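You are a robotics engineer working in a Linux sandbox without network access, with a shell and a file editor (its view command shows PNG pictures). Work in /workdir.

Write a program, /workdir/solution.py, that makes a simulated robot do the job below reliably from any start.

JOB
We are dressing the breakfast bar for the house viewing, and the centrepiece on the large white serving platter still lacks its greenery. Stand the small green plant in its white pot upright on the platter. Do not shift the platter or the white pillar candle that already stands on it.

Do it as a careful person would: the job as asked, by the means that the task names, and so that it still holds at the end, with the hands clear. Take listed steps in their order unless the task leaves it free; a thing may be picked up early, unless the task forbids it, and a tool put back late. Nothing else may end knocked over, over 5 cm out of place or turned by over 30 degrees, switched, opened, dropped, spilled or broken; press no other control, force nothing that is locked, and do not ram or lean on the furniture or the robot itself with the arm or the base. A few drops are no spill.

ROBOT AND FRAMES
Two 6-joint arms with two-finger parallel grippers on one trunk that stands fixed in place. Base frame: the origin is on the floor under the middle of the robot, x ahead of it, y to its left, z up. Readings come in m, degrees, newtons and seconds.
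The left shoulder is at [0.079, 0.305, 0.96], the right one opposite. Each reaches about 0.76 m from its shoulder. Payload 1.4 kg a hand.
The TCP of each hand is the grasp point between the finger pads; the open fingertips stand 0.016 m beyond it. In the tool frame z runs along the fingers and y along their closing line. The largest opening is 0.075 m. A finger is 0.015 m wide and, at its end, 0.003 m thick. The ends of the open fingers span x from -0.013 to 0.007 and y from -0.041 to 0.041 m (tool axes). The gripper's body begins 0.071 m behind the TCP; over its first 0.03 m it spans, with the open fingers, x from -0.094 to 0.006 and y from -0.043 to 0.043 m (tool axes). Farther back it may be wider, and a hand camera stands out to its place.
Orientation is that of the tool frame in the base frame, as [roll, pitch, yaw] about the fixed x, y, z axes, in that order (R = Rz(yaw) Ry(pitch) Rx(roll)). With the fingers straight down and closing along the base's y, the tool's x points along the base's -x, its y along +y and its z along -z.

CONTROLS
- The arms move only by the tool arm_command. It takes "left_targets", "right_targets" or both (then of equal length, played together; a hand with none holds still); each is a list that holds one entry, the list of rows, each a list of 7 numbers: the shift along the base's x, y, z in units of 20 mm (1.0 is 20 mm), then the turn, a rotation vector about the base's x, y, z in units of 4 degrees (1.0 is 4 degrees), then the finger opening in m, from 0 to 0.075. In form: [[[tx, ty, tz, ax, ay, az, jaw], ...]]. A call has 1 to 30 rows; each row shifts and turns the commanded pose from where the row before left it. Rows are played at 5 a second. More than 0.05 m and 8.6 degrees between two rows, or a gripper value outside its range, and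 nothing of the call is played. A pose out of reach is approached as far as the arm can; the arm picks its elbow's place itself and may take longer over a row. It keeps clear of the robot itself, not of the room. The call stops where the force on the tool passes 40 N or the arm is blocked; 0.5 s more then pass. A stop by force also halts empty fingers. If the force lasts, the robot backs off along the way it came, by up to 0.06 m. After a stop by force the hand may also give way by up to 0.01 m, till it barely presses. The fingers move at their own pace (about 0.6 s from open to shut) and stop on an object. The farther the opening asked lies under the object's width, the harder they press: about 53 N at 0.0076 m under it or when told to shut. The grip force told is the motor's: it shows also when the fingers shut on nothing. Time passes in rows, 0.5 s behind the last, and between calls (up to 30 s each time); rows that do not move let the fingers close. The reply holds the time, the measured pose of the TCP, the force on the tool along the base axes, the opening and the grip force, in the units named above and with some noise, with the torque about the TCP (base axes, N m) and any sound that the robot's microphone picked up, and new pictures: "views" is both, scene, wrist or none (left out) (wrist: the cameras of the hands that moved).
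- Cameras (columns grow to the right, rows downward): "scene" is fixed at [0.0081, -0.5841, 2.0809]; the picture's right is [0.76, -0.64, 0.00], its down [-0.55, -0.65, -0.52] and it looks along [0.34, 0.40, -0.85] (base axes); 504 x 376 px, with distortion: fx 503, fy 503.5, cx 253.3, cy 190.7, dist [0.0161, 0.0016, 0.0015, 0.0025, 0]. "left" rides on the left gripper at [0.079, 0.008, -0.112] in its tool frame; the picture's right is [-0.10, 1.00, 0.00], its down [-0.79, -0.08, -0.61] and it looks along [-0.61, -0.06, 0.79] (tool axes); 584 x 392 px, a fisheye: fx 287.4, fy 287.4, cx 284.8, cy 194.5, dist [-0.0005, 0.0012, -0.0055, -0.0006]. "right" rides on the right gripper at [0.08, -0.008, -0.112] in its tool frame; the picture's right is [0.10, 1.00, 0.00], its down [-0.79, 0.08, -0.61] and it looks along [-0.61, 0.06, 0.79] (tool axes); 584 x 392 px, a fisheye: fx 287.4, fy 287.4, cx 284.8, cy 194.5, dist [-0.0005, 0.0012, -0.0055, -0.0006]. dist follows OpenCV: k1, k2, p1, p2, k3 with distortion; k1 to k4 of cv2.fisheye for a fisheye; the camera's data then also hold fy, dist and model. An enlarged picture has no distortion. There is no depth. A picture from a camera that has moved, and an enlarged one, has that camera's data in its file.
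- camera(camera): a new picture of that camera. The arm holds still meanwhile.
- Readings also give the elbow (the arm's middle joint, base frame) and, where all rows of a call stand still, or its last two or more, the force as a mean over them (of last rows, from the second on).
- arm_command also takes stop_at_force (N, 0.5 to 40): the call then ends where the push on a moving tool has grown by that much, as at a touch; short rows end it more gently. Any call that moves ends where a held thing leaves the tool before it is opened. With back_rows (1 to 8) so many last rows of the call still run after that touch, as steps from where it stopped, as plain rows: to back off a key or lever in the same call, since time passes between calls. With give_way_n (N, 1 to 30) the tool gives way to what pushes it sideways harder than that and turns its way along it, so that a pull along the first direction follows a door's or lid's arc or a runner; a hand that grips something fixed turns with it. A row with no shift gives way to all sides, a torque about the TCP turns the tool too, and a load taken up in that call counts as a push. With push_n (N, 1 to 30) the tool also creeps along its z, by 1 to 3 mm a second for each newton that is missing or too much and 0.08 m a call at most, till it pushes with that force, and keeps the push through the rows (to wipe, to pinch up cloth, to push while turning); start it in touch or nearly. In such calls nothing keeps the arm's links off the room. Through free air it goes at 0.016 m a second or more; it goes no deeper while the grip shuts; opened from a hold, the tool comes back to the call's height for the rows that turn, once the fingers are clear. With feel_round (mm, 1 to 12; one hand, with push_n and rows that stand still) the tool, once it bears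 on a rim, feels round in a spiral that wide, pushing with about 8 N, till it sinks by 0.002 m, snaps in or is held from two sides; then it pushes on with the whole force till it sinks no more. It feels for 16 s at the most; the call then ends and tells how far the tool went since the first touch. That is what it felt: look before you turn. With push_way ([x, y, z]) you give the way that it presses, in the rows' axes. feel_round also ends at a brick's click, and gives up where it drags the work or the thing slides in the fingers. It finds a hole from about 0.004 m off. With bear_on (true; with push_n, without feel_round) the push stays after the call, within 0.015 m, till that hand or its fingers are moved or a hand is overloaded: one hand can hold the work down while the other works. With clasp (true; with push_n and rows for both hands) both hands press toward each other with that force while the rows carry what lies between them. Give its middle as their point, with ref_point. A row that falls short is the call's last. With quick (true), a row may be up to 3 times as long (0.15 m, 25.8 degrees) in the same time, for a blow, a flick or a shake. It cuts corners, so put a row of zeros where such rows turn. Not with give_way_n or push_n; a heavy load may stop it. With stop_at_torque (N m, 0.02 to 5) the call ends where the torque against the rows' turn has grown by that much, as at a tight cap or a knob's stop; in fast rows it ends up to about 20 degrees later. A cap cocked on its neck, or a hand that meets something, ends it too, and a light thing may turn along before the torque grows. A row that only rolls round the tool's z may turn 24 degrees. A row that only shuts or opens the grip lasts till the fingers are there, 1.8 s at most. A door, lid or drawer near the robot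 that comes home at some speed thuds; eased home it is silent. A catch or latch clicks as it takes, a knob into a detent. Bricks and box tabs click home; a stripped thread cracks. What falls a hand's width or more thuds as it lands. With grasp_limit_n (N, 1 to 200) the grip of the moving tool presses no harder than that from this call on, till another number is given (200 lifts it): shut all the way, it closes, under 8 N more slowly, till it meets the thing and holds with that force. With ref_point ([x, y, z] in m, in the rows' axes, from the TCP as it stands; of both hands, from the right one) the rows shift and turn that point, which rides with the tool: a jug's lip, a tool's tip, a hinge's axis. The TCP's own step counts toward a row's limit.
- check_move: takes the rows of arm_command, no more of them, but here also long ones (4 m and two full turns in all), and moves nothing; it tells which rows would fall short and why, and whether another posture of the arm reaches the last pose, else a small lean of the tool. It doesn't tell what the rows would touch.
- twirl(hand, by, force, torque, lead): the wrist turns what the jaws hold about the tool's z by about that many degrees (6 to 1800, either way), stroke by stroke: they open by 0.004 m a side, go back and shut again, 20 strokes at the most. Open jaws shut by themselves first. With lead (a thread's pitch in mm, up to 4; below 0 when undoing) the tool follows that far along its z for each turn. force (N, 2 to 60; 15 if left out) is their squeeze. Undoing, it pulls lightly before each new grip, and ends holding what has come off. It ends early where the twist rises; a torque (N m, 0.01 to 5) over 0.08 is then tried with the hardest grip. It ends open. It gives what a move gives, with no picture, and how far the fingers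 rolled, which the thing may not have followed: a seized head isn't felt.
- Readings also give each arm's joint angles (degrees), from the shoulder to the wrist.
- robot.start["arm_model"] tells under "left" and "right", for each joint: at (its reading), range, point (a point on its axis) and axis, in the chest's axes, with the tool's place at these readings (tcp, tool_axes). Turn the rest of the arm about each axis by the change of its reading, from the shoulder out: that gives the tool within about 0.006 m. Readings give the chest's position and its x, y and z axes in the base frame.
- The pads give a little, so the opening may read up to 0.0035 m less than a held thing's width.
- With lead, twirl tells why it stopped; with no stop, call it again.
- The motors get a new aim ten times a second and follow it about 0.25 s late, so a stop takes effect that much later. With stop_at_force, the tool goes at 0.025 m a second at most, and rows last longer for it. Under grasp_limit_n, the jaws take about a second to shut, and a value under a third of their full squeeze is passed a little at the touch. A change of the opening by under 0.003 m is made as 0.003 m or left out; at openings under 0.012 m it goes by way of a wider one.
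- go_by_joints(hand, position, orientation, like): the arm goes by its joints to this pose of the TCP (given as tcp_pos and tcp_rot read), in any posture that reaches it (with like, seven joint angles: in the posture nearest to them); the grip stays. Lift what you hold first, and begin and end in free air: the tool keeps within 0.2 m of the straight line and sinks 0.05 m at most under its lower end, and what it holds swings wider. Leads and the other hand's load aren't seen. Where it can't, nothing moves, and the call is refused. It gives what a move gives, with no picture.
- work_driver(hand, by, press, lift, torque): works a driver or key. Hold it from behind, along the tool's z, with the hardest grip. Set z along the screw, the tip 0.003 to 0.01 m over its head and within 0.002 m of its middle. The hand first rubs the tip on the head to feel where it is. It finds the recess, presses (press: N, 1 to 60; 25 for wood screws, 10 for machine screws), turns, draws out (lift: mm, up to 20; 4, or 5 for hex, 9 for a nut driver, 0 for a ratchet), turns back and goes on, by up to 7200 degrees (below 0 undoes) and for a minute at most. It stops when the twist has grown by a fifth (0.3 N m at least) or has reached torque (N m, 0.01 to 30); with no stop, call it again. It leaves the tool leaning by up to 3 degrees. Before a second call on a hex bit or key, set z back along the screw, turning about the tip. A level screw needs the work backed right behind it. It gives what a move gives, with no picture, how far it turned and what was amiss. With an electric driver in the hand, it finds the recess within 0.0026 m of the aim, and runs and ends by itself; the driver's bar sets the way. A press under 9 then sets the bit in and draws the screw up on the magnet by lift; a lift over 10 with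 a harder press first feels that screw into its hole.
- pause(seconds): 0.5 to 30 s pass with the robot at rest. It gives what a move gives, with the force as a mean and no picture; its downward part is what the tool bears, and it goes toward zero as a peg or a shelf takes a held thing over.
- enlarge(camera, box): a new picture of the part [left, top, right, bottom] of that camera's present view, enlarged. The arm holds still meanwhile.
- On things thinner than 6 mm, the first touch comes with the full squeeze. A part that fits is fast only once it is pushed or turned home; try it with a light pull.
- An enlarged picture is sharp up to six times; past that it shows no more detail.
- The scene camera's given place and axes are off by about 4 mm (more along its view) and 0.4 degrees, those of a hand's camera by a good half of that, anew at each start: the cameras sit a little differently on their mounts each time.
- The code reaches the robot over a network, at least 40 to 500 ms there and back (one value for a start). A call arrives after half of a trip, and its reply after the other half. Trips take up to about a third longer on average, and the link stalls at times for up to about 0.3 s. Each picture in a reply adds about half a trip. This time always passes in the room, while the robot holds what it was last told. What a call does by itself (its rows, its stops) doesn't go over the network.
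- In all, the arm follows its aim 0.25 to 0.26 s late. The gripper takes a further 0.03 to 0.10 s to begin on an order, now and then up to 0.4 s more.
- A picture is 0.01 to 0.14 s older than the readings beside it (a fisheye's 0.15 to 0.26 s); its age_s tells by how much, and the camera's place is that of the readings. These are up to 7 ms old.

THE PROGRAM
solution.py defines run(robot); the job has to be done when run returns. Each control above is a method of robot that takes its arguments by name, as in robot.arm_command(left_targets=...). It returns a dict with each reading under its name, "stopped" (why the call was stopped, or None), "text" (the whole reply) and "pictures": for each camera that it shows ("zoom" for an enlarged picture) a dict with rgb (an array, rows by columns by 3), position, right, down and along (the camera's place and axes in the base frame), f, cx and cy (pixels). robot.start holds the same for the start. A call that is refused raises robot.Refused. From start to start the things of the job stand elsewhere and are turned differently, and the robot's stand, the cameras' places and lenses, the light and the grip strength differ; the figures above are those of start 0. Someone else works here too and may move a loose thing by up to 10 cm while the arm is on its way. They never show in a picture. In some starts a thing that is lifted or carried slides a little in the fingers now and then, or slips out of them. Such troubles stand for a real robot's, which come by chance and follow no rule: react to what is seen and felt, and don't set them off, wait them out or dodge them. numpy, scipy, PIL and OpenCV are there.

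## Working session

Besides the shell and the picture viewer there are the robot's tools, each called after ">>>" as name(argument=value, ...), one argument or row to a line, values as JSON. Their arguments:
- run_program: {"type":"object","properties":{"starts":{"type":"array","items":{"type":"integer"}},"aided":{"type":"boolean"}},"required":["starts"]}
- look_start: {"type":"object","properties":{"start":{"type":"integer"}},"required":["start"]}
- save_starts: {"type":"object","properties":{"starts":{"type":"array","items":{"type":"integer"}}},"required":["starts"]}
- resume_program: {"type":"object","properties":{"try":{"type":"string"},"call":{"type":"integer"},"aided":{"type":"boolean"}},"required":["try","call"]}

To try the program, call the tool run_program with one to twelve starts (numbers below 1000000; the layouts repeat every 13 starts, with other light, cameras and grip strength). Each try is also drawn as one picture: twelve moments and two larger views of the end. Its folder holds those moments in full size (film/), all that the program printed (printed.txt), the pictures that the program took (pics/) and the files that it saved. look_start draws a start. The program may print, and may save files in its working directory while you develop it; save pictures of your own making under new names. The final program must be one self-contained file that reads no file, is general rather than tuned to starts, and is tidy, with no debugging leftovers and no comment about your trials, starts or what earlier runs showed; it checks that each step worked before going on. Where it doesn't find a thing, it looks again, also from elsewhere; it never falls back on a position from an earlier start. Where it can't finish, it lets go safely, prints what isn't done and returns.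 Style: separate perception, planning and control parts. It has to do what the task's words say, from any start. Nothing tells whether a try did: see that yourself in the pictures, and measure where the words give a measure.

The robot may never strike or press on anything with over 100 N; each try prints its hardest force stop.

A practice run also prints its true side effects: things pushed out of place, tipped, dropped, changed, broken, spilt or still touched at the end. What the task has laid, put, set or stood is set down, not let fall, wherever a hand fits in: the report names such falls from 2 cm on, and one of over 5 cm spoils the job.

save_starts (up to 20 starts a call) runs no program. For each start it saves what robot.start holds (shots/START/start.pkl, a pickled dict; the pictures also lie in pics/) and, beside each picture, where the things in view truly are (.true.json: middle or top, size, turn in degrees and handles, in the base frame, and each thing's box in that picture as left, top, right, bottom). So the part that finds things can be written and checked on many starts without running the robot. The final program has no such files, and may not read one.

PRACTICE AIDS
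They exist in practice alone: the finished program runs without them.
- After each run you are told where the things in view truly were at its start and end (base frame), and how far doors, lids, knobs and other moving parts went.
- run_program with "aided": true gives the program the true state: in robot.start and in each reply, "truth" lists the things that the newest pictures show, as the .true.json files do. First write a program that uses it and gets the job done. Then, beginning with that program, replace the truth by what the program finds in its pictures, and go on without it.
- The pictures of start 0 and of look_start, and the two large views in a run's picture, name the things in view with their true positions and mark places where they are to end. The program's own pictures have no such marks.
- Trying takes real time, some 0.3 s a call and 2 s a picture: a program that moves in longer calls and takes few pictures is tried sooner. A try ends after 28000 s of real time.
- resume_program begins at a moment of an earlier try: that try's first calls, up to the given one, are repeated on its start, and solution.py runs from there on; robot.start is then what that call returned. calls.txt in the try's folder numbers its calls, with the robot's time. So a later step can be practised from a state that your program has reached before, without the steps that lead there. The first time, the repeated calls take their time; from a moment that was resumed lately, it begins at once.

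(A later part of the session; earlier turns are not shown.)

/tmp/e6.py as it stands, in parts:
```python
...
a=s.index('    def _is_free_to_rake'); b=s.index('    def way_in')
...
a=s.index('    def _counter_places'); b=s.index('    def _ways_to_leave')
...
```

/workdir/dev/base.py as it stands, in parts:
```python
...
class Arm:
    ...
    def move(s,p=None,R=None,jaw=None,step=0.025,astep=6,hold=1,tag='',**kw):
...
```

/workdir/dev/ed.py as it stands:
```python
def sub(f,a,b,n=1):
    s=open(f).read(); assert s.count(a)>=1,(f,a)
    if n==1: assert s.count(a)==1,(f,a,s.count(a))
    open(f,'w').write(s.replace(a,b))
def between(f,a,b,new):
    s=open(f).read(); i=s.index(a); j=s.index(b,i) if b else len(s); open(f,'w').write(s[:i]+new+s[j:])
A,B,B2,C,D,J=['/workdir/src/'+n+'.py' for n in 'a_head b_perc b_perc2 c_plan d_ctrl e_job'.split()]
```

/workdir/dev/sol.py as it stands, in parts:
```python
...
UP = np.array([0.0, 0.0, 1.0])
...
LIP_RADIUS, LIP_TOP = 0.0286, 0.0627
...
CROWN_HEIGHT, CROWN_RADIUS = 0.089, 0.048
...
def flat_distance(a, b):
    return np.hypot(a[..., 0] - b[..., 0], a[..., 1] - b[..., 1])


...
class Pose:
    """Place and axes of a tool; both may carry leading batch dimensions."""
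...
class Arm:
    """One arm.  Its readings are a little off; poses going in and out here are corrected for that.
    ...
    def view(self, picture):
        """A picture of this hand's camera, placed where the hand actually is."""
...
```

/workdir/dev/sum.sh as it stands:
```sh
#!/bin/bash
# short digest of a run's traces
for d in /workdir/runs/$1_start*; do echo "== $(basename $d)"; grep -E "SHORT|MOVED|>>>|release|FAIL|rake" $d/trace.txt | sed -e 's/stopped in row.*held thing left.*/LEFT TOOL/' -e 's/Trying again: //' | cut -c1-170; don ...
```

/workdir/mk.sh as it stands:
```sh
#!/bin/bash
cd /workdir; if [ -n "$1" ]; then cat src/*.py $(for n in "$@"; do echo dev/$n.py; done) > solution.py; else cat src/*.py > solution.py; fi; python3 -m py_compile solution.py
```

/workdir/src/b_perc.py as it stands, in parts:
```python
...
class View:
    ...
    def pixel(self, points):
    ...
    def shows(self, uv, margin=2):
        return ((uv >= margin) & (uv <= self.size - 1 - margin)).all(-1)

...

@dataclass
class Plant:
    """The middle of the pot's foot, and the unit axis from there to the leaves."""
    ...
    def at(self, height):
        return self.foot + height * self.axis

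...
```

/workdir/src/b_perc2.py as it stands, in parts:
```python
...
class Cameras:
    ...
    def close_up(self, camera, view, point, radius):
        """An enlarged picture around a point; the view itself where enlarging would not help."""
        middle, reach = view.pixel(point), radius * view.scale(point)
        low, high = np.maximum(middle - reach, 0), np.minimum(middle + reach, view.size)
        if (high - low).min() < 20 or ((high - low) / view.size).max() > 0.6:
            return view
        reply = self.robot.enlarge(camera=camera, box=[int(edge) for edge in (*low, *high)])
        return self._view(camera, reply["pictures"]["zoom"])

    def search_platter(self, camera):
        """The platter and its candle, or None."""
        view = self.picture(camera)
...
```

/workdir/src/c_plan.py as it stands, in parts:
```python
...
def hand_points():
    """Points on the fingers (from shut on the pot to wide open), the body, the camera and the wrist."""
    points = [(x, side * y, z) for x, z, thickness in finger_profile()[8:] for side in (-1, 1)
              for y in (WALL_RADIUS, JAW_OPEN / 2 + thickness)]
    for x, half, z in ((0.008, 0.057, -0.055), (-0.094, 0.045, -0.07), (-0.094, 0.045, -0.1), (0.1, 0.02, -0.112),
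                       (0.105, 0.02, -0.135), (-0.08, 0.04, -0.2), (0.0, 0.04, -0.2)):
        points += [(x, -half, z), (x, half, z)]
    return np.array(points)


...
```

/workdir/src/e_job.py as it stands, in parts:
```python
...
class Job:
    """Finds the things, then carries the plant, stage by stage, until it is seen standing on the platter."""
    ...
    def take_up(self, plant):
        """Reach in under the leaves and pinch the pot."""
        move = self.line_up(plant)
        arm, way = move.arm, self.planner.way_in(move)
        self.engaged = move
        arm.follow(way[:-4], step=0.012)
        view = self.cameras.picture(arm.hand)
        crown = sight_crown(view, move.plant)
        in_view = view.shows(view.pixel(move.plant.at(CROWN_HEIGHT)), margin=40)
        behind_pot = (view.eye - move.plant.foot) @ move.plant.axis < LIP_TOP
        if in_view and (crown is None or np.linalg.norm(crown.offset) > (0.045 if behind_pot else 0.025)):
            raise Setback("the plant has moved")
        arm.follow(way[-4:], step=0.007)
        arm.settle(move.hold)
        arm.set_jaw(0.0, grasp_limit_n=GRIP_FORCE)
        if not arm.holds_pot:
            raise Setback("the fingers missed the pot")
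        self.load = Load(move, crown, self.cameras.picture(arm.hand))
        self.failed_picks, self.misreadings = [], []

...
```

View /workdir/dev/t.png

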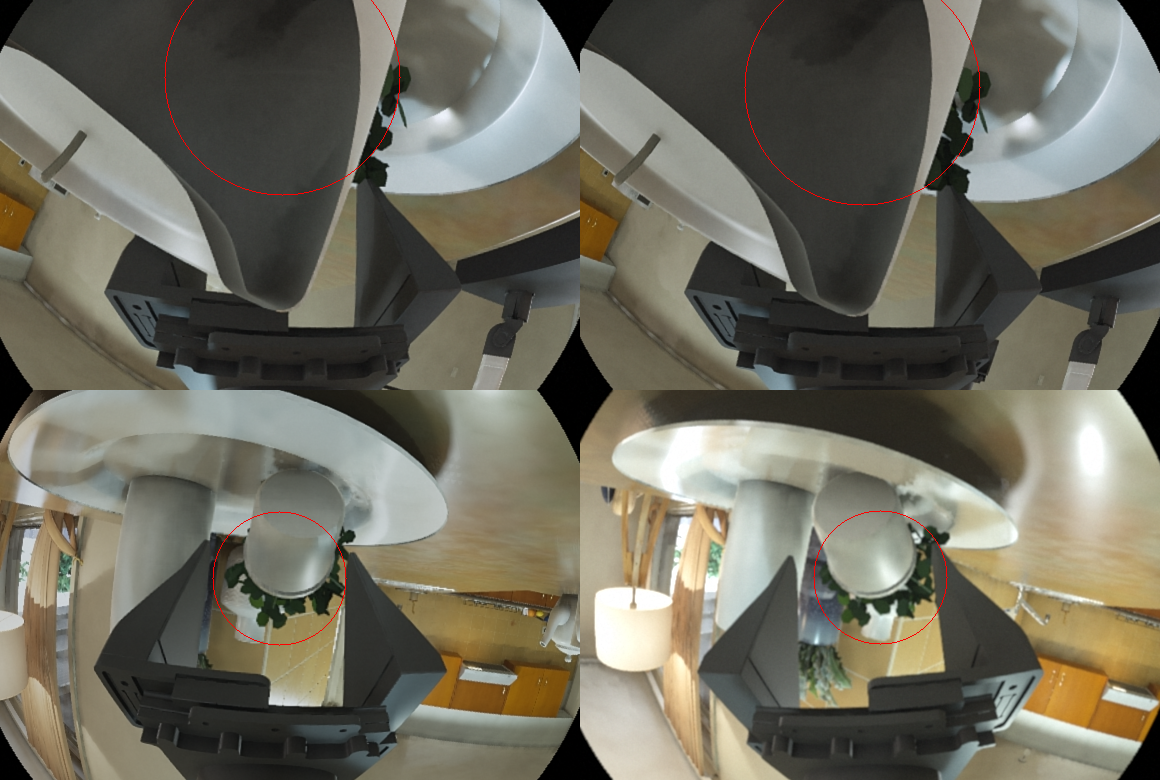

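```bash
cd /workdir/dev; PYTHONPATH=. python3 - <<'EOF'
from ed import *
sub(B,'''@dataclass
class Sighting:''','''def exposes_crown(view, plant, candle):
    """Should the plant's leaves be in plain sight, hidden neither by their pot nor by the candle?"""
    crown = plant.at(CROWN_HEIGHT)
    line = np.linspace(view.eye, crown, 12)
    behind_candle = ((flat_distance(line, candle.top) < candle.radius) & (line[:, 2] < candle.top[2] + 0.01)).any()
    behind_pot = (view.eye - plant.foot) @ plant.axis < LIP_TOP
    return view.shows(view.pixel(crown), margin=40) and not behind_candle and not behind_pot


@dataclass
class Sighting:''')
sub(J,'''        in_view = view.shows(view.pixel(move.plant.at(CROWN_HEIGHT)), margin=40)
        behind_pot = (view.eye - move.plant.foot) @ move.plant.axis < LIP_TOP
        if in_view and (crown is None or np.linalg.norm(crown.offset) > (0.045 if behind_pot else 0.025)):
''','''        in_place = crown is not None and np.linalg.norm(crown.offset) < 0.025
        if not in_place and exposes_crown(view, move.plant, self.surface.candle):
''')
sub(C,'''    for x, half, z in ((0.008, 0.057, -0.055), (-0.094, 0.045, -0.07), (-0.094, 0.045, -0.1), (0.1, 0.02, -0.112),
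                       (0.105, 0.02, -0.135), (-0.08, 0.04, -0.2), (0.0, 0.04, -0.2)):''','''    for x, half, z in ((0.008, 0.057, -0.055), (-0.094, 0.045, -0.07), (-0.094, 0.045, -0.1), (0.065, 0.02, -0.095),
                       (0.1, 0.02, -0.112), (0.105, 0.02, -0.135), (-0.08, 0.04, -0.2), (0.0, 0.04, -0.2)):''')
sub(B2,'''        reply = self.robot.enlarge(camera=camera, box=[int(edge) for edge in (*low, *high)])
        return''','''        try:
            reply = self.robot.enlarge(camera=camera, box=[int(edge) for edge in (*low, *high)])
        except self.robot.Refused:
            return view
        return''')
EOF
cd ..; ./mk.sh trace; for r in 050_start224 050_start227 050_start231 058_start235 058_start236 058_start237 058_start240 058_start241 058_start243 058_start233; do n=$(grep -m1 -E "toppled on|did not get" runs/$r/trace.txt | awk '{print $1}'); echo $r $n $(awk -v n=$n '$1>n && $4=="camera"{print $1-1; exit}' runs/$r/calls.txt); done
```

```text
050_start224 34 39
050_start227 50 56
050_start231 48 53
058_start235 38 44
058_start236 34 39
058_start237 34 39
058_start240 70 76
058_start241 75 80
058_start243 45 50
058_start233 37 42
```

```bash
cd /workdir; cat > dev/parked.py <<'EOF'
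_ai=Arm.__init__
def _ainit(a,r,h):
    _ai(a,r,h)
    a.raised=a.home=Pose(a.reading.p+.002*UP,a.reading.R)
Arm.__init__=_ainit
Job.MOST_ATTEMPTS=14
EOF
./mk.sh trace parked
```

```text
(no output)
```

>>> resume_program(
  try="050_start224",
  call=39,
  aided=true,
)

```text
start 224: the program ran to its end; ended at 323 s after 108 calls; force stops 0; side effects: none; picture: runs/059_start224/film.png
truly, at the start (base frame, m): small pot plant middle [0.443, 0.053, 0.955], turned -173.0 degrees; serving platter middle [0.57, -0.22, 0.912], turned -90.0 degrees; pillar candle middle [0.57, -0.268, 0.964], turned -90.0 degrees; coaster middle [0.66, 0.26, 0.903], turned -90.0 degrees; teaspoon middle [0.715, 0.41, 0.907], turned -82.0 degrees; tealight middle [0.66, 0.14, 0.908], turned -90.0 degrees
truly, at the end (base frame, m): small pot plant middle [0.559, -0.166, 0.96], turned 12.0 degrees; serving platter middle [0.57, -0.22, 0.912], turned -90.0 degrees; pillar candle middle [0.569, -0.271, 0.964], turned -87.0 degrees
Trying again: stopped in row 4 (right hand): the held thing left the tool; the commanded pose is now the measured one.
Done: the plant stands on the platter.
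```

>>> resume_program(
  try="050_start227",
  call=56,
  aided=true,
)

```text
start 227: the program ran to its end; ended at 351 s after 112 calls; force stops 0; side effects: none; picture: runs/060_start227/film.png
truly, at the start (base frame, m): small pot plant middle [0.548, 0.048, 0.955], turned 170.0 degrees; serving platter middle [0.52, -0.22, 0.912], turned -90.0 degrees; pillar candle middle [0.52, -0.268, 0.964], turned -90.0 degrees; coaster middle [0.61, 0.26, 0.903], turned -90.0 degrees; tealight middle [0.61, 0.14, 0.908], turned -90.0 degrees; teaspoon middle [0.665, 0.41, 0.907], turned -82.0 degrees
truly, at the end (base frame, m): small pot plant middle [0.513, -0.162, 0.96], turned 62.0 degrees; serving platter middle [0.52, -0.22, 0.912], turned -90.0 degrees; pillar candle middle [0.52, -0.27, 0.964], turned -89.0 degrees; coaster middle [0.61, 0.26, 0.903], turned -90.0 degrees; teaspoon middle [0.665, 0.41, 0.907], turned -82.0 degrees; tealight middle [0.61, 0.14, 0.908], turned -90.0 degrees
Trying again: the plant is not where it was seen.
Trying again: the right hand did not get where it was sent.
Done: the plant stands on the platter.
```

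>>> resume_program(
  try="050_start231",
  call=53,
  aided=true,
)

```text
start 231: the program ran to its end; ended at 413 s after 132 calls; force stops 0; side effects: none; picture: runs/061_start231/film.png
truly, at the start (base frame, m): small pot plant middle [0.433, 0.135, 0.955], turned 95.0 degrees; serving platter middle [0.57, -0.12, 0.912], turned -90.0 degrees; pillar candle middle [0.57, -0.168, 0.964], turned -90.0 degrees; coaster middle [0.66, 0.36, 0.903], turned -90.0 degrees; tealight middle [0.66, 0.24, 0.908], turned -90.0 degrees; bar cupboard right door middle [0.388, 0.244, 0.492], turned to 0.0 degrees (shut 0.0, open 92.0); teaspoon middle [0.715, 0.51, 0.907], turned -82.0 degrees
truly, at the end (base frame, m): small pot plant middle [0.55, -0.077, 0.96], turned -31.0 degrees; serving platter middle [0.57, -0.12, 0.912], turned -90.0 degrees; pillar candle middle [0.57, -0.168, 0.964], turned -90.0 degrees
truly, parts that move: bar cupboard right door turns from 0 (shut) to 92 (open) degrees: 0 at the start, 0 to 0 on the way, 0 at the end
Trying again: the left hand did not get where it was sent.
Done: the plant stands on the platter.
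```

>>> resume_program(
  try="058_start236",
  call=39,
  aided=true,
)

```text
start 236: the program ran to its end; ended at 1366 s after 427 calls; force stops 0; side effects: pot plant tipped; small pot plant was let fall 3 cm into its place; picture: runs/062_start236/film.png
truly, at the start (base frame, m): small pot plant middle [0.42, 0.138, 0.955], turned -64.0 degrees; serving platter middle [0.52, -0.12, 0.912], turned -90.0 degrees; pillar candle middle [0.52, -0.168, 0.964], turned -90.0 degrees; tealight middle [0.61, 0.24, 0.908], turned -90.0 degrees; coaster middle [0.61, 0.36, 0.903], turned -90.0 degrees; teaspoon middle [0.665, 0.51, 0.907], turned -82.0 degrees
truly, at the end (base frame, m): small pot plant middle [0.486, -0.108, 0.938], turned -96.0 degrees; serving platter middle [0.52, -0.12, 0.912], turned -90.0 degrees; pillar candle middle [0.525, -0.17, 0.964], turned -89.0 degrees; coaster middle [0.61, 0.36, 0.903], turned -90.0 degrees; tealight middle [0.61, 0.24, 0.908], turned -90.0 degrees; teaspoon middle [0.665, 0.51, 0.907], turned -82.0 degrees
Trying again: the left hand did not get where it was sent.
Trying again: the plant is not where it was seen.
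Trying again: the plant is not where it was seen.
Trying again: the plant seems to be out of reach.
Trying again: the plant is not seen standing on the platter.
Trying again: the plant is not where it was seen.
Trying again: the plant is not where it was seen.
Trying again: the plant is not where it was seen.
Trying again: the plant is not where it was seen.
Trying again: the plant is not seen standing on the platter.
Trying again: the plant is not where it was seen.
Not done: the plant does not stand on the platter, because the plant could not be brought there.
```

>>> resume_program(
  try="058_start241",
  call=80,
  aided=true,
)

```text
start 241: the program ran to its end; ended at 320 s after 91 calls; force stops 0; side effects: none; picture: runs/063_start241/film.png
truly, at the start (base frame, m): small pot plant middle [0.547, 0.161, 0.955], turned 84.0 degrees; serving platter middle [0.57, -0.17, 0.912], turned -90.0 degrees; pillar candle middle [0.57, -0.218, 0.964], turned -90.0 degrees; tealight middle [0.66, 0.19, 0.908], turned -90.0 degrees; coaster middle [0.66, 0.31, 0.903], turned -90.0 degrees; bar cupboard right door middle [0.388, 0.194, 0.492], turned to 0.0 degrees (shut 0.0, open 92.0)
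truly, at the end (base frame, m): small pot plant middle [0.56, -0.116, 0.96], turned 26.0 degrees; serving platter middle [0.57, -0.17, 0.912], turned -90.0 degrees; pillar candle middle [0.57, -0.218, 0.964], turned -90.0 degrees; coaster middle [0.66, 0.31, 0.903], turned -90.0 degrees; tealight middle [0.66, 0.19, 0.908], turned -90.0 degrees
truly, parts that move: bar cupboard right door turns from 0 (shut) to 92 (open) degrees: 0 at the start, 0 to 0 on the way, 0 at the end
Done: the plant stands on the platter.
```

```bash
cd /workdir; for r in 060_start227 061_start231 062_start236; do echo == $r; grep -B4 -A1 -E "FAIL" runs/$r/trace.txt | grep -vE "learn|sight_platter" | cut -c1-210; done; grep -E "sight_plant|>>>|pick|MOVED" runs/062_start236/trace.txt | uniq | head -44 | cut -c1-140
```

```text
== 060_start227
 25 176s sight_plant 0.49 0.63 n5 (498 -197) tilt 78/-75 | true 510 -186 z-13 yaw 26 tilt 78
 25 176s pick r lean 34 h 45 s 4 hd 49 roll -34 slack 39 cost 23.2 (498 -197) tilt 78/-75
 27 182s sight_crown [-23.3  -3.8  11.1] w0.57 h0.44 | true 511 -186 z-13 yaw 26 tilt 78
 28 185s FAIL aim [ 486.1 -183.3  919.7] q [ 10.   12.5 113.2  20.   61.7 -78.9] got [ 501.8 -180.9  947.5] q [  9.6  10.9 111.7  17.9  60.7 -79.7] F [0.0, -0.5, 4.1] the right hand did not get where it was sen
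 28 185s >>> Trying again: the right hand did not get where it was sent.
== 061_start231
 43 224s settle miss [ 0.9 -0.6  0.9] 0.1 F [ 1. -2. -1.]
 44 226s set_jaw gap 52.1
 45 226s __init__ firm True
 45 226s put [lean -150 h 31 s 0] room -3 estz -9 l lean -150 h 31 s 0 hd -60 roll -0 slack 55 cost 24.6 (479 82) tilt 68/-60
 46 228s FAIL aim [580.8 -62.7 967.3] q [ 35.2  51.2  46.3  32.   87.8 -13.1] got [576.5 -58.4 937.8] q [ 35.   53.2  46.9  33.2  87.4 -13.4] F [-7.6, 4.9, -6.2] the left hand did not get where it was sent
 46 228s >>> Trying again: the left hand did not get where it was sent.
== 062_start236
 30 162s sight_plant 0.35 0.46 n32 (488 -112) tilt 72/-144 | true 483 -108 z-16 yaw -96 tilt 68
 31 162s SHORT n: row 17 (row 17: joint 4 at its end (1 is at the shoulder); short by 0.01 m and 2.0 degrees) right_tcp_pos: 
 31 168s FAIL aim [ 409.6  205.4 1075.4] q [14.2 20.8 56.6 87.  88.1  0.6] got [ 414.3  161.5 1081.1] q [20.7 24.3 50.4 87.6 88.3 -0.6] F [3.0, -2.0, 0.5] the left hand did not get where it was sent
 31 168s >>> Trying again: the left hand did not get where it was sent.
 33 176s FAIL aim [265.1 414.3 997.9] q [-30.3  -0.9 101.   77.3  87.8  -2.1] got [ 265.1  373.4 1006.5] q [-22.1  -6.7 104.2  77.4  86.6  -1.2] F [-2.5, -1.3, -2.4] the left hand did not get where it was sent
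 35 176s sight_plant 0.34 0.63 n32 (486 -107) tilt 75/-149 | true 483 -108 z-16 yaw -96 tilt 68
  6  68s sight_plant 0.32 0.82 n32 (444 -155) tilt 17/-150 | true 475 -114 z-16 yaw -100 tilt 67
 10  80s sight_plant 0.33 0.93 n32 (456 -140) tilt 79/103 | true 475 -114 z-16 yaw -100 tilt 67
 11  80s pick none
 19 126s MOVED candle [ 3. -1.  0.]
 20 126s sight_plant 0.31 0.60 n32 (487 -107) tilt 73/-148 | true 483 -108 z-16 yaw -96 tilt 68
 24 139s sight_plant 0.07 0.00 n32 (458 -87) tilt 86/-30 | true 483 -108 z-16 yaw -96 tilt 68
 30 162s sight_plant 0.35 0.46 n32 (488 -112) tilt 72/-144 | true 483 -108 z-16 yaw -96 tilt 68
 31 168s >>> Trying again: the left hand did not get where it was sent.
 35 176s sight_plant 0.34 0.63 n32 (486 -107) tilt 75/-149 | true 483 -108 z-16 yaw -96 tilt 68
 39 189s sight_plant 0.08 0.00 n32 (456 -87) tilt 86/-30 | true 483 -108 z-16 yaw -96 tilt 68
 46 213s sight_plant 0.36 0.47 n32 (489 -117) tilt 76/-139 | true 483 -108 z-16 yaw -96 tilt 68
 50 220s sight_plant 0.46 0.85 n32 (490 -116) tilt 73/-139 | true 483 -108 z-16 yaw -96 tilt 68
 50 220s pick r lean 37 h 42 s 4 hd -8 roll -32 slack 45 cost 13.8 (490 -116) tilt 73/-139
 56 243s sight_plant 0.15 0.44 n5 (466 -108) tilt 77/-171 | true 483 -108 z-16 yaw -96 tilt 68
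 56 243s >>> Trying again: the plant is not where it was seen.
 60 258s sight_plant 0.25 0.47 n32 (435 -147) tilt 86/30 | true 483 -108 z-16 yaw -96 tilt 68
 64 270s sight_plant 0.27 0.59 n32 (434 -135) tilt 86/15 | true 483 -108 z-16 yaw -96 tilt 68
 71 293s sight_plant 0.25 0.62 n32 (441 -143) tilt 86/44 | true 483 -108 z-16 yaw -96 tilt 68
 75 301s sight_plant 0.29 0.56 n32 (492 -113) tilt 77/-109 | true 483 -108 z-16 yaw -96 tilt 68
 79 307s sight_plant 0.33 0.60 n32 (498 -115) tilt 75/-119 | true 483 -108 z-16 yaw -96 tilt 68
 85 327s sight_plant 0.26 0.61 n32 (493 -104) tilt 74/-173 | true 483 -108 z-16 yaw -96 tilt 68
 89 334s sight_plant 0.46 0.53 n32 (458 -173) tilt 84/62 | true 483 -108 z-16 yaw -96 tilt 68
 89 334s pick l lean 34 h 47 s 4 hd -79 roll 33 slack 11 cost 24.0 (458 -173) tilt 84/62
 96 362s sight_plant 0.08 0.22 n5 (453 -163) tilt 84/46 | true 483 -108 z-16 yaw -96 tilt 68
 96 362s >>> Trying again: the plant is not where it was seen.
100 376s sight_plant 0.26 0.79 n32 (441 -140) tilt 19/-176 | true 483 -108 z-16 yaw -96 tilt 68
104 388s sight_plant 0.23 0.76 n32 (444 -135) tilt 19/153 | true 483 -108 z-16 yaw -96 tilt 68
111 412s sight_plant 0.25 0.74 n32 (437 -150) tilt 87/32 | true 483 -108 z-16 yaw -96 tilt 68
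115 420s sight_plant 0.25 0.65 n32 (500 -114) tilt 80/-89 | true 483 -108 z-16 yaw -96 tilt 68
119 426s sight_plant 0.31 0.68 n32 (499 -111) tilt 74/-117 | true 483 -108 z-16 yaw -96 tilt 68
125 448s sight_plant 0.25 0.46 n32 (440 -152) tilt 87/31 | true 483 -108 z-16 yaw -96 tilt 68
129 454s sight_plant 0.45 0.42 n32 (461 -174) tilt 83/87 | true 483 -108 z-16 yaw -96 tilt 68
129 454s pick none
129 454s >>> Trying again: the plant seems to be out of reach.
133 469s sight_plant 0.26 0.50 n32 (435 -146) tilt 86/27 | true 483 -108 z-16 yaw -96 tilt 68
137 481s sight_plant 0.27 0.79 n32 (468 -161) tilt 79/104 | true 483 -108 z-16 yaw -96 tilt 68
144 504s sight_plant 0.22 0.70 n32 (435 -151) tilt 86/29 | true 483 -108 z-16 yaw -96 tilt 68
148 512s sight_plant 0.29 0.50 n32 (498 -120) tilt 75/-112 | true 483 -108 z-16 yaw -96 tilt 68
152 519s sight_plant 0.29 0.57 n32 (502 -110) tilt 76/-120 | true 483 -108 z-16 yaw -96 tilt 68
158 540s sight_plant 0.34 0.96 n32 (444 -143) tilt 20/-148 | true 483 -108 z-16 yaw -96 tilt 68
165 561s >>> Trying again: the plant is not seen standing on the platter.
169 571s sight_plant 0.26 0.48 n32 (435 -147) tilt 86/30 | true 483 -108 z-16 yaw -96 tilt 68
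173 582s sight_plant 0.27 0.80 n32 (469 -161) tilt 76/106 | true 483 -108 z-16 yaw -96 tilt 68
180 606s sight_plant 0.23 0.53 n32 (444 -142) tilt 86/31 | true 483 -108 z-16 yaw -96 tilt 68
```

```bash
cd /workdir; ./mk.sh trace; awk 'length>120{print FILENAME": "FNR}' src/*.py
```

```text
(no output)
```

>>> run_program(
  starts=[245,246,247,248,249,250,251,252,253,254,255,256],
  aided=true,
)

```text
start 245: the program ran to its end; ended at 252 s after 121 calls; force stops 0; side effects: none; picture: runs/064_start245/film.png
truly, at the start (base frame, m): small pot plant middle [0.515, 0.202, 0.955], turned -106.0 degrees; serving platter middle [0.57, -0.17, 0.912], turned -90.0 degrees; pillar candle middle [0.57, -0.218, 0.964], turned -90.0 degrees; coaster middle [0.66, 0.31, 0.903], turned -90.0 degrees; tealight middle [0.66, 0.19, 0.908], turned -90.0 degrees; teaspoon middle [0.715, 0.46, 0.907], turned -82.0 degrees; bar cupboard right door middle [0.388, 0.194, 0.492], turned to 0.0 degrees (shut 0.0, open 92.0)
truly, at the end (base frame, m): small pot plant middle [0.561, -0.128, 0.96], turned -23.0 degrees; serving platter middle [0.57, -0.17, 0.912], turned -90.0 degrees; pillar candle middle [0.57, -0.218, 0.964], turned -90.0 degrees
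truly, parts that move: bar cupboard right door turns from 0 (shut) to 92 (open) degrees: 0 at the start, 0 to 0 on the way, 0 at the end
Trying again: the plant is not where it was seen.
Trying again: the left hand did not get where it was sent.
Trying again: stopped in row 7 (right hand): the held thing left the tool; the commanded pose is now the measured one.
Done: the plant stands on the platter.

start 246: the program ran to its end; ended at 129 s after 58 calls; force stops 0; side effects: none; picture: runs/064_start246/film.png
truly, at the start (base frame, m): small pot plant middle [0.542, 0.068, 0.955], turned -18.0 degrees; serving platter middle [0.57, -0.27, 0.912], turned -90.0 degrees; pillar candle middle [0.57, -0.318, 0.964], turned -90.0 degrees; coaster middle [0.66, 0.21, 0.903], turned -90.0 degrees; teaspoon middle [0.715, 0.36, 0.907], turned -82.0 degrees; bar cupboard left door middle [0.388, 0.544, 0.492], turned to 0.0 degrees (shut 0.0, open 92.0)
truly, at the end (base frame, m): small pot plant middle [0.561, -0.218, 0.96], turned -42.0 degrees; serving platter middle [0.57, -0.27, 0.912], turned -90.0 degrees; pillar candle middle [0.57, -0.318, 0.964], turned -90.0 degrees
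truly, parts that move: bar cupboard left door turns from 0 (shut) to 92 (open) degrees: 0 at the start, 0 to 0 on the way, 0 at the end
Trying again: the plant is not where it was seen.
Done: the plant stands on the platter.

start 247: the program ran to its end; ended at 203 s after 93 calls; force stops 0; side effects: none; picture: runs/064_start247/film.png
truly, at the start (base frame, m): small pot plant middle [0.641, 0.074, 0.955], turned 164.0 degrees; serving platter middle [0.57, -0.17, 0.912], turned -90.0 degrees; pillar candle middle [0.57, -0.218, 0.964], turned -90.0 degrees; coaster middle [0.66, 0.31, 0.903], turned -90.0 degrees; tealight middle [0.66, 0.19, 0.908], turned -90.0 degrees; teaspoon middle [0.715, 0.46, 0.907], turned -82.0 degrees; bar cupboard right door middle [0.388, 0.194, 0.492], turned to 0.0 degrees (shut 0.0, open 92.0)
truly, at the end (base frame, m): small pot plant middle [0.55, -0.128, 0.96], turned 148.0 degrees; serving platter middle [0.57, -0.17, 0.912], turned -90.0 degrees; pillar candle middle [0.57, -0.218, 0.964], turned -90.0 degrees
truly, parts that move: bar cupboard right door turns from 0 (shut) to 92 (open) degrees: 0 at the start, 0 to 0 on the way, 0 at the end
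Trying again: the plant is not where it was seen.
Done: the plant stands on the platter.

start 248: the program ran to its end; ended at 107 s after 54 calls; force stops 0; side effects: none; picture: runs/064_start248/film.png
truly, at the start (base frame, m): small pot plant middle [0.669, 0.183, 0.955], turned -171.0 degrees; serving platter middle [0.57, -0.07, 0.912], turned -90.0 degrees; pillar candle middle [0.57, -0.118, 0.964], turned -90.0 degrees; coaster middle [0.66, 0.41, 0.903], turned -90.0 degrees; tealight middle [0.66, 0.29, 0.908], turned -90.0 degrees; bar cupboard right door middle [0.388, 0.294, 0.492], turned to 0.0 degrees (shut 0.0, open 92.0)
truly, at the end (base frame, m): small pot plant middle [0.545, -0.026, 0.96], turned 164.0 degrees; serving platter middle [0.57, -0.07, 0.912], turned -90.0 degrees; pillar candle middle [0.57, -0.118, 0.964], turned -90.0 degrees
truly, parts that move: bar cupboard right door turns from 0 (shut) to 92 (open) degrees: 0 at the start, 0 to 0 on the way, 0 at the end
Done: the plant stands on the platter.

start 249: the program ran to its end; ended at 103 s after 49 calls; force stops 0; side effects: none; picture: runs/064_start249/film.png
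truly, at the start (base frame, m): small pot plant middle [0.42, 0.138, 0.955], turned -64.0 degrees; serving platter middle [0.52, -0.12, 0.912], turned -90.0 degrees; pillar candle middle [0.52, -0.168, 0.964], turned -90.0 degrees; tealight middle [0.61, 0.24, 0.908], turned -90.0 degrees; coaster middle [0.61, 0.36, 0.903], turned -90.0 degrees; teaspoon middle [0.665, 0.51, 0.907], turned -82.0 degrees
truly, at the end (base frame, m): small pot plant middle [0.511, -0.084, 0.96], turned -63.0 degrees; serving platter middle [0.52, -0.12, 0.912], turned -90.0 degrees; pillar candle middle [0.52, -0.168, 0.964], turned -90.0 degrees; coaster middle [0.61, 0.36, 0.903], turned -90.0 degrees; tealight middle [0.61, 0.24, 0.908], turned -90.0 degrees
Done: the plant stands on the platter.

start 250: the program ran to its end; ended at 83 s after 50 calls; force stops 0; side effects: none; picture: runs/064_start250/film.png
truly, at the start (base frame, m): small pot plant middle [0.443, 0.053, 0.955], turned -173.0 degrees; serving platter middle [0.57, -0.22, 0.912], turned -90.0 degrees; pillar candle middle [0.57, -0.268, 0.964], turned -90.0 degrees; coaster middle [0.66, 0.26, 0.903], turned -90.0 degrees; teaspoon middle [0.715, 0.41, 0.907], turned -82.0 degrees; tealight middle [0.66, 0.14, 0.908], turned -90.0 degrees
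truly, at the end (base frame, m): small pot plant middle [0.542, -0.164, 0.96], turned 151.0 degrees; serving platter middle [0.57, -0.22, 0.912], turned -90.0 degrees; pillar candle middle [0.57, -0.268, 0.964], turned -90.0 degrees
Done: the plant stands on the platter.

start 251: the program ran to its end; ended at 103 s after 52 calls; force stops 0; side effects: none; picture: runs/064_start251/film.png
truly, at the start (base frame, m): small pot plant middle [0.488, 0.301, 0.955], turned -138.0 degrees; serving platter middle [0.57, -0.07, 0.912], turned -90.0 degrees; pillar candle middle [0.57, -0.118, 0.964], turned -90.0 degrees; coaster middle [0.66, 0.41, 0.903], turned -90.0 degrees; bar cupboard left door middle [0.388, 0.744, 0.492], turned to 0.0 degrees (shut 0.0, open 92.0)
truly, at the end (base frame, m): small pot plant middle [0.537, -0.031, 0.96], turned -161.0 degrees; serving platter middle [0.57, -0.07, 0.912], turned -90.0 degrees; pillar candle middle [0.57, -0.118, 0.964], turned -90.0 degrees
truly, parts that move: bar cupboard left door turns from 0 (shut) to 92 (open) degrees: 0 at the start, 0 to 0 on the way, 0 at the end
Done: the plant stands on the platter.

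start 252: the program ran to its end; ended at 200 s after 95 calls; force stops 0; side effects: none; picture: runs/064_start252/film.png
truly, at the start (base frame, m): small pot plant middle [0.479, 0.115, 0.955], turned 0.0 degrees; serving platter middle [0.57, -0.17, 0.912], turned -90.0 degrees; pillar candle middle [0.57, -0.218, 0.964], turned -90.0 degrees; coaster middle [0.66, 0.31, 0.903], turned -90.0 degrees; tealight middle [0.66, 0.19, 0.908], turned -90.0 degrees; teaspoon middle [0.715, 0.46, 0.907], turned -82.0 degrees; bar cupboard right door middle [0.388, 0.194, 0.492], turned to 0.0 degrees (shut 0.0, open 92.0)
truly, at the end (base frame, m): small pot plant middle [0.535, -0.125, 0.96], turned -99.0 degrees; serving platter middle [0.57, -0.17, 0.912], turned -90.0 degrees; pillar candle middle [0.57, -0.218, 0.964], turned -90.0 degrees
truly, parts that move: bar cupboard right door turns from 0 (shut) to 92 (open) degrees: 0 at the start, 0 to 0 on the way, 0 at the end
Trying again: the plant is not where it was seen.
Done: the plant stands on the platter.

start 253: the program ran to its end; ended at 83 s after 48 calls; force stops 0; side effects: none; picture: runs/064_start253/film.png
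truly, at the start (base frame, m): small pot plant middle [0.548, 0.048, 0.955], turned 170.0 degrees; serving platter middle [0.52, -0.22, 0.912], turned -90.0 degrees; pillar candle middle [0.52, -0.268, 0.964], turned -90.0 degrees; coaster middle [0.61, 0.26, 0.903], turned -90.0 degrees; tealight middle [0.61, 0.14, 0.908], turned -90.0 degrees; teaspoon middle [0.665, 0.41, 0.907], turned -82.0 degrees
truly, at the end (base frame, m): small pot plant middle [0.491, -0.178, 0.96], turned 135.0 degrees; serving platter middle [0.52, -0.22, 0.912], turned -90.0 degrees; pillar candle middle [0.52, -0.268, 0.964], turned -90.0 degrees; coaster middle [0.61, 0.26, 0.903], turned -90.0 degrees; tealight middle [0.61, 0.14, 0.908], turned -90.0 degrees
Done: the plant stands on the platter.

start 254: the program ran to its end; ended at 177 s after 93 calls; force stops 0; side effects: none; picture: runs/064_start254/film.png
truly, at the start (base frame, m): small pot plant middle [0.547, 0.161, 0.955], turned 84.0 degrees; serving platter middle [0.57, -0.17, 0.912], turned -90.0 degrees; pillar candle middle [0.57, -0.218, 0.964], turned -90.0 degrees; tealight middle [0.66, 0.19, 0.908], turned -90.0 degrees; coaster middle [0.66, 0.31, 0.903], turned -90.0 degrees; bar cupboard right door middle [0.388, 0.194, 0.492], turned to 0.0 degrees (shut 0.0, open 92.0)
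truly, at the end (base frame, m): small pot plant middle [0.548, -0.12, 0.96], turned 24.0 degrees; serving platter middle [0.57, -0.17, 0.912], turned -90.0 degrees; pillar candle middle [0.57, -0.218, 0.964], turned -90.0 degrees; coaster middle [0.66, 0.31, 0.903], turned -90.0 degrees; tealight middle [0.66, 0.19, 0.908], turned -90.0 degrees
truly, parts that move: bar cupboard right door turns from 0 (shut) to 92 (open) degrees: 0 at the start, 0 to 0 on the way, 0 at the end
Trying again: the plant has moved.
Done: the plant stands on the platter.

start 255: the program ran to its end; ended at 85 s after 44 calls; force stops 0; side effects: none; picture: runs/064_start255/film.png
truly, at the start (base frame, m): small pot plant middle [0.481, 0.025, 0.955], turned -147.0 degrees; serving platter middle [0.57, -0.22, 0.912], turned -90.0 degrees; pillar candle middle [0.57, -0.268, 0.964], turned -90.0 degrees; coaster middle [0.66, 0.26, 0.903], turned -90.0 degrees; teaspoon middle [0.715, 0.41, 0.907], turned -82.0 degrees; tealight middle [0.66, 0.14, 0.908], turned -90.0 degrees
truly, at the end (base frame, m): small pot plant middle [0.548, -0.179, 0.96], turned -163.0 degrees; serving platter middle [0.57, -0.22, 0.912], turned -90.0 degrees; pillar candle middle [0.57, -0.268, 0.964], turned -90.0 degrees
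Done: the plant stands on the platter.

start 256: the program ran to its end; ended at 94 s after 50 calls; force stops 0; side effects: none; picture: runs/064_start256/film.png
truly, at the start (base frame, m): small pot plant middle [0.472, 0.019, 0.955], turned -92.0 degrees; serving platter middle [0.57, -0.27, 0.912], turned -90.0 degrees; pillar candle middle [0.57, -0.318, 0.964], turned -90.0 degrees; coaster middle [0.66, 0.21, 0.903], turned -90.0 degrees; teaspoon middle [0.715, 0.36, 0.907], turned -82.0 degrees; bar cupboard left door middle [0.388, 0.544, 0.492], turned to 0.0 degrees (shut 0.0, open 92.0)
truly, at the end (base frame, m): small pot plant middle [0.549, -0.23, 0.96], turned -121.0 degrees; serving platter middle [0.57, -0.27, 0.912], turned -90.0 degrees; pillar candle middle [0.57, -0.318, 0.964], turned -90.0 degrees
truly, parts that move: bar cupboard left door turns from 0 (shut) to 92 (open) degrees: 0 at the start, 0 to 0 on the way, 0 at the end
Done: the plant stands on the platter.
```

```bash
cd /workdir; dev/sum.sh 064 | cut -c1-150; grep -B12 -A3 FAIL runs/064_start245/trace.txt | grep -vE "learn|sight_platter" | cut -c1-200; grep -B3 -A4 "has moved" runs/064_start254/trace.txt | cut -c1-150
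```

```text
== 064_start245
 11  24s >>> the plant is not where it was seen.
 51 113s FAIL aim [460.6  62.2 910.4] q [ 14.   34.8  89.6  47.3  53.  107.7] got [467.7  57.5 945.2] q [ 13.5  32.4  87.9  47.5  49.4 107.8] F [-1.7,
 51 113s >>> the left hand did not get where it was sent.
 51 113s release  | true 475 32 z-20 yaw -44 tilt 65 lag 34.8 F [-2.  1.  7.]
 70 161s FAIL aim [461.4  48.5 990.3] q [ 41.2  32.8  65.5  46.6  79.2 -50.9] got [461.4  48.5 990.3] q [ 41.2  32.8  65.5  46.6  79.2 -50.9] F [-3.9,
 70 161s >>> LEFT TOOL
 70 161s release  | true 472 20 z-24 yaw -25 tilt 72 lag 0.0 F [-4. -2. -2.]
106 224s release  | true 557 -127 z6 yaw -23 tilt 4 lag -9.0 F [4. 3. 1.]
121 251s >>> Done: the plant stands on the platter.
== 064_start246
 11  30s >>> the plant is not where it was seen.
 43  97s release  | true 560 -220 z9 yaw -42 tilt 5 lag -12.7 F [ 4.  4. -2.]
 58 128s >>> Done: the plant stands on the platter.
== 064_start247
 11  26s >>> the plant is not where it was seen.
 15  40s rake l pitch 30 hook [688.7 121.3 983.6] pull [-82.4 -20.7  -0. ](707 133) tilt 71/-167
 47 114s release  | true 445 2 z1 yaw 161 tilt 6 lag 0.8 F [1. 0. 0.]
 78 174s release  | true 558 -133 z7 yaw 149 tilt 4 lag 1.7 F [ 0. -1.  0.]
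 93 203s >>> Done: the plant stands on the platter.
== 064_start248
 37  60s release  | true 555 -25 z6 yaw 164 tilt 3 lag 0.5 F [11. -2.  2.]
 54 106s >>> Done: the plant stands on the platter.
== 064_start249
 32  56s release  | true 507 -80 z6 yaw -65 tilt 3 lag -11.7 F [ 8. -2. -0.]
 49 102s >>> Done: the plant stands on the platter.
== 064_start250
 35  56s release  | true 561 -177 z8 yaw 161 tilt 8 lag -0.7 F [-1. -1.  1.]
 50  83s >>> Done: the plant stands on the platter.
== 064_start251
 34  56s release  | true 544 -32 z5 yaw -163 tilt 4 lag 8.3 F [10. -2.  1.]
 52 102s >>> Done: the plant stands on the platter.
== 064_start252
 14  34s >>> the plant is not where it was seen.
 45  97s release  | true 472 17 z-22 yaw -125 tilt 68 lag 3.7 F [ 1. -0.  2.]
 80 169s release  | true 550 -122 z16 yaw -97 tilt 4 lag 1.0 F [0. 0. 1.]
 95 199s >>> Done: the plant stands on the platter.
== 064_start253
 33  56s release  | true 502 -183 z6 yaw 141 tilt 5 lag 3.0 F [0. 1. 2.]
 48  83s >>> Done: the plant stands on the platter.
== 064_start254
 13  30s >>> the plant has moved.
 13  30s release  | true 602 164 z0 yaw 86 tilt 1 lag -5.0 F [6. 1. 0.]
 43  83s release  | true 463 43 z1 yaw 65 tilt 3 lag -0.1 F [-0.  1.  1.]
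 78 148s release  | true 540 -132 z5 yaw 30 tilt 1 lag -0.8 F [-1. -1.  0.]
 93 176s >>> Done: the plant stands on the platter.
== 064_start255
 29  56s release  | true 562 -178 z5 yaw -163 tilt 1 lag -2.1 F [0. 2. 1.]
 44  84s >>> Done: the plant stands on the platter.
== 064_start256
 36  64s release  | true 559 -224 z7 yaw -120 tilt 1 lag 2.1 F [-1.  2.  3.]
 50  93s >>> Done: the plant stands on the platter.
 42 100s sight_crown [  2.  -19.4 -10.2] w0.59 h0.38 | true 480 117 z-9 yaw -47 tilt 61
 42 100s update gap 52.4 dz 0.0 tilt 76
 42 100s put [lean -6 h 35 s 1] room 21 estz 10 l lean -6 h 35 s 1 hd -90 roll 0 slack 9 cost 24.7 (470 40) tilt 68/-90
 44 102s sight_crown [  2.6 -20.   -8.9] w0.59 h0.38 | true 479 70 z-13 yaw -51 tilt 57
 44 102s update gap 52.4 dz 0.0 tilt 70
 44 102s put [lean -6 h 35 s 1] room 21 estz 7 l lean -6 h 35 s 1 hd -90 roll 0 slack 9 cost 24.5 (470 40) tilt 68/-90
 46 105s sight_crown [  3.7 -19.9  -8. ] w0.59 h0.38 | true 475 40 z-13 yaw -53 tilt 55
 46 105s update gap 52.4 dz 0.0 tilt 67
 46 105s put [lean -6 h 35 s 1] room 24 estz 8 l lean -6 h 35 s 1 hd -90 roll 0 slack 9 cost 24.4 (470 40) tilt 68/-90
 49 110s sight_crown [  2.  -22.5  -8.3] w0.55 h0.32 | true 475 32 z-20 yaw -44 tilt 65
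 49 110s update gap 52.4 dz 0.0 tilt 79
 49 110s put [lean -20 h 35 s -1] room 6 estz -1 l lean -17 h 36 s -3 hd -90 roll 0 slack 10 cost 25.7 (470 40) tilt 68/-90
 51 113s FAIL aim [460.6  62.2 910.4] q [ 14.   34.8  89.6  47.3  53.  107.7] got [467.7  57.5 945.2] q [ 13.5  32.4  87.9  47.5  49.4 107.8] F [-1.7, 1.3, 6.6] the left hand did not get where it was 
 51 113s >>> Trying again: the left hand did not get where it was sent.
 51 113s release  | true 475 32 z-20 yaw -44 tilt 65 lag 34.8 F [-2.  1.  7.]
 53 116s set_jaw gap 58.8
--
 60 134s sight_plant 0.92 0.98 n32 (464 20) tilt 73/-92 | true 471 20 z-24 yaw -24 tilt 72
 60 134s pick r lean 43 h 36 s 4 hd 63 roll -15 slack 29 cost 9.2 (464 20) tilt 73/-92
 60 134s pick r lean 43 h 36 s 4 hd 63 roll -15 slack 29 cost 9.2 (464 20) tilt 73/-92
 64 148s sight_plant 0.77 0.82 n5 (461 21) tilt 73/-94 | true 471 20 z-24 yaw -24 tilt 72
 64 148s pick r lean 43 h 36 s 4 hd 61 roll -15 slack 30 cost 8.7 (461 21) tilt 73/-94
 66 154s sight_crown [2.2 0.7 2.8] w0.75 h0.71 | true 471 20 z-24 yaw -24 tilt 72
 67 156s settle miss [-0.1 -0.8  1.7] 0.2 F [-0.  0.  1.]
 68 158s set_jaw gap 51.3
 69 158s sight_crown [ 2.6 -0.1  0.3] w0.73 h0.78 | true 472 20 z-24 yaw -25 tilt 72
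 69 158s __init__ firm True
 69 158s put [lean 42 h 36 s 4] room -9 estz -21 r lean 48 h 44 s 0 hd -44 roll 0 slack 15 cost 4.1 (550 -117) tilt 0/0
 70 161s FAIL aim [461.4  48.5 990.3] q [ 41.2  32.8  65.5  46.6  79.2 -50.9] got [461.4  48.5 990.3] q [ 41.2  32.8  65.5  46.6  79.2 -50.9] F [-3.9, -2.2, -1.5] stopped in row 7 (right hand): the he
 70 161s >>> Trying again: stopped in row 7 (right hand): the held thing left the tool; the commanded pose is now the measured one.
 70 161s release  | true 472 20 z-24 yaw -25 tilt 72 lag 0.0 F [-4. -2. -2.]
 71 162s set_jaw gap 75.1
 11  24s learn [-0.5  0.2  0.1 -1.4  1.7 -1.9] [-4.3  4.9]
 11  24s pick l lean 43 h 40 s 4 hd -80 roll 0 slack 14 cost 11.8 (544 164) tilt 0/-58
 13  30s sight_crown [48.5 21.6 -0. ] w0.60 h0.73 | true 602 164 z0 yaw 86 tilt 1
 13  30s >>> Trying again: the plant has moved.
 13  30s release  | true 602 164 z0 yaw 86 tilt 1 lag -5.0 F [6. 1. 0.]
 15  34s set_jaw gap 75.0
 20  46s sight_plant 0.49 0.92 n32 (597 178) tilt 0/-148 | true 601 165 z0 yaw 88 tilt 0
 20  46s pick l lean 43 h 40 s 4 hd -76 roll -0 slack 10 cost 12.6 (597 178) tilt 0/-148
```

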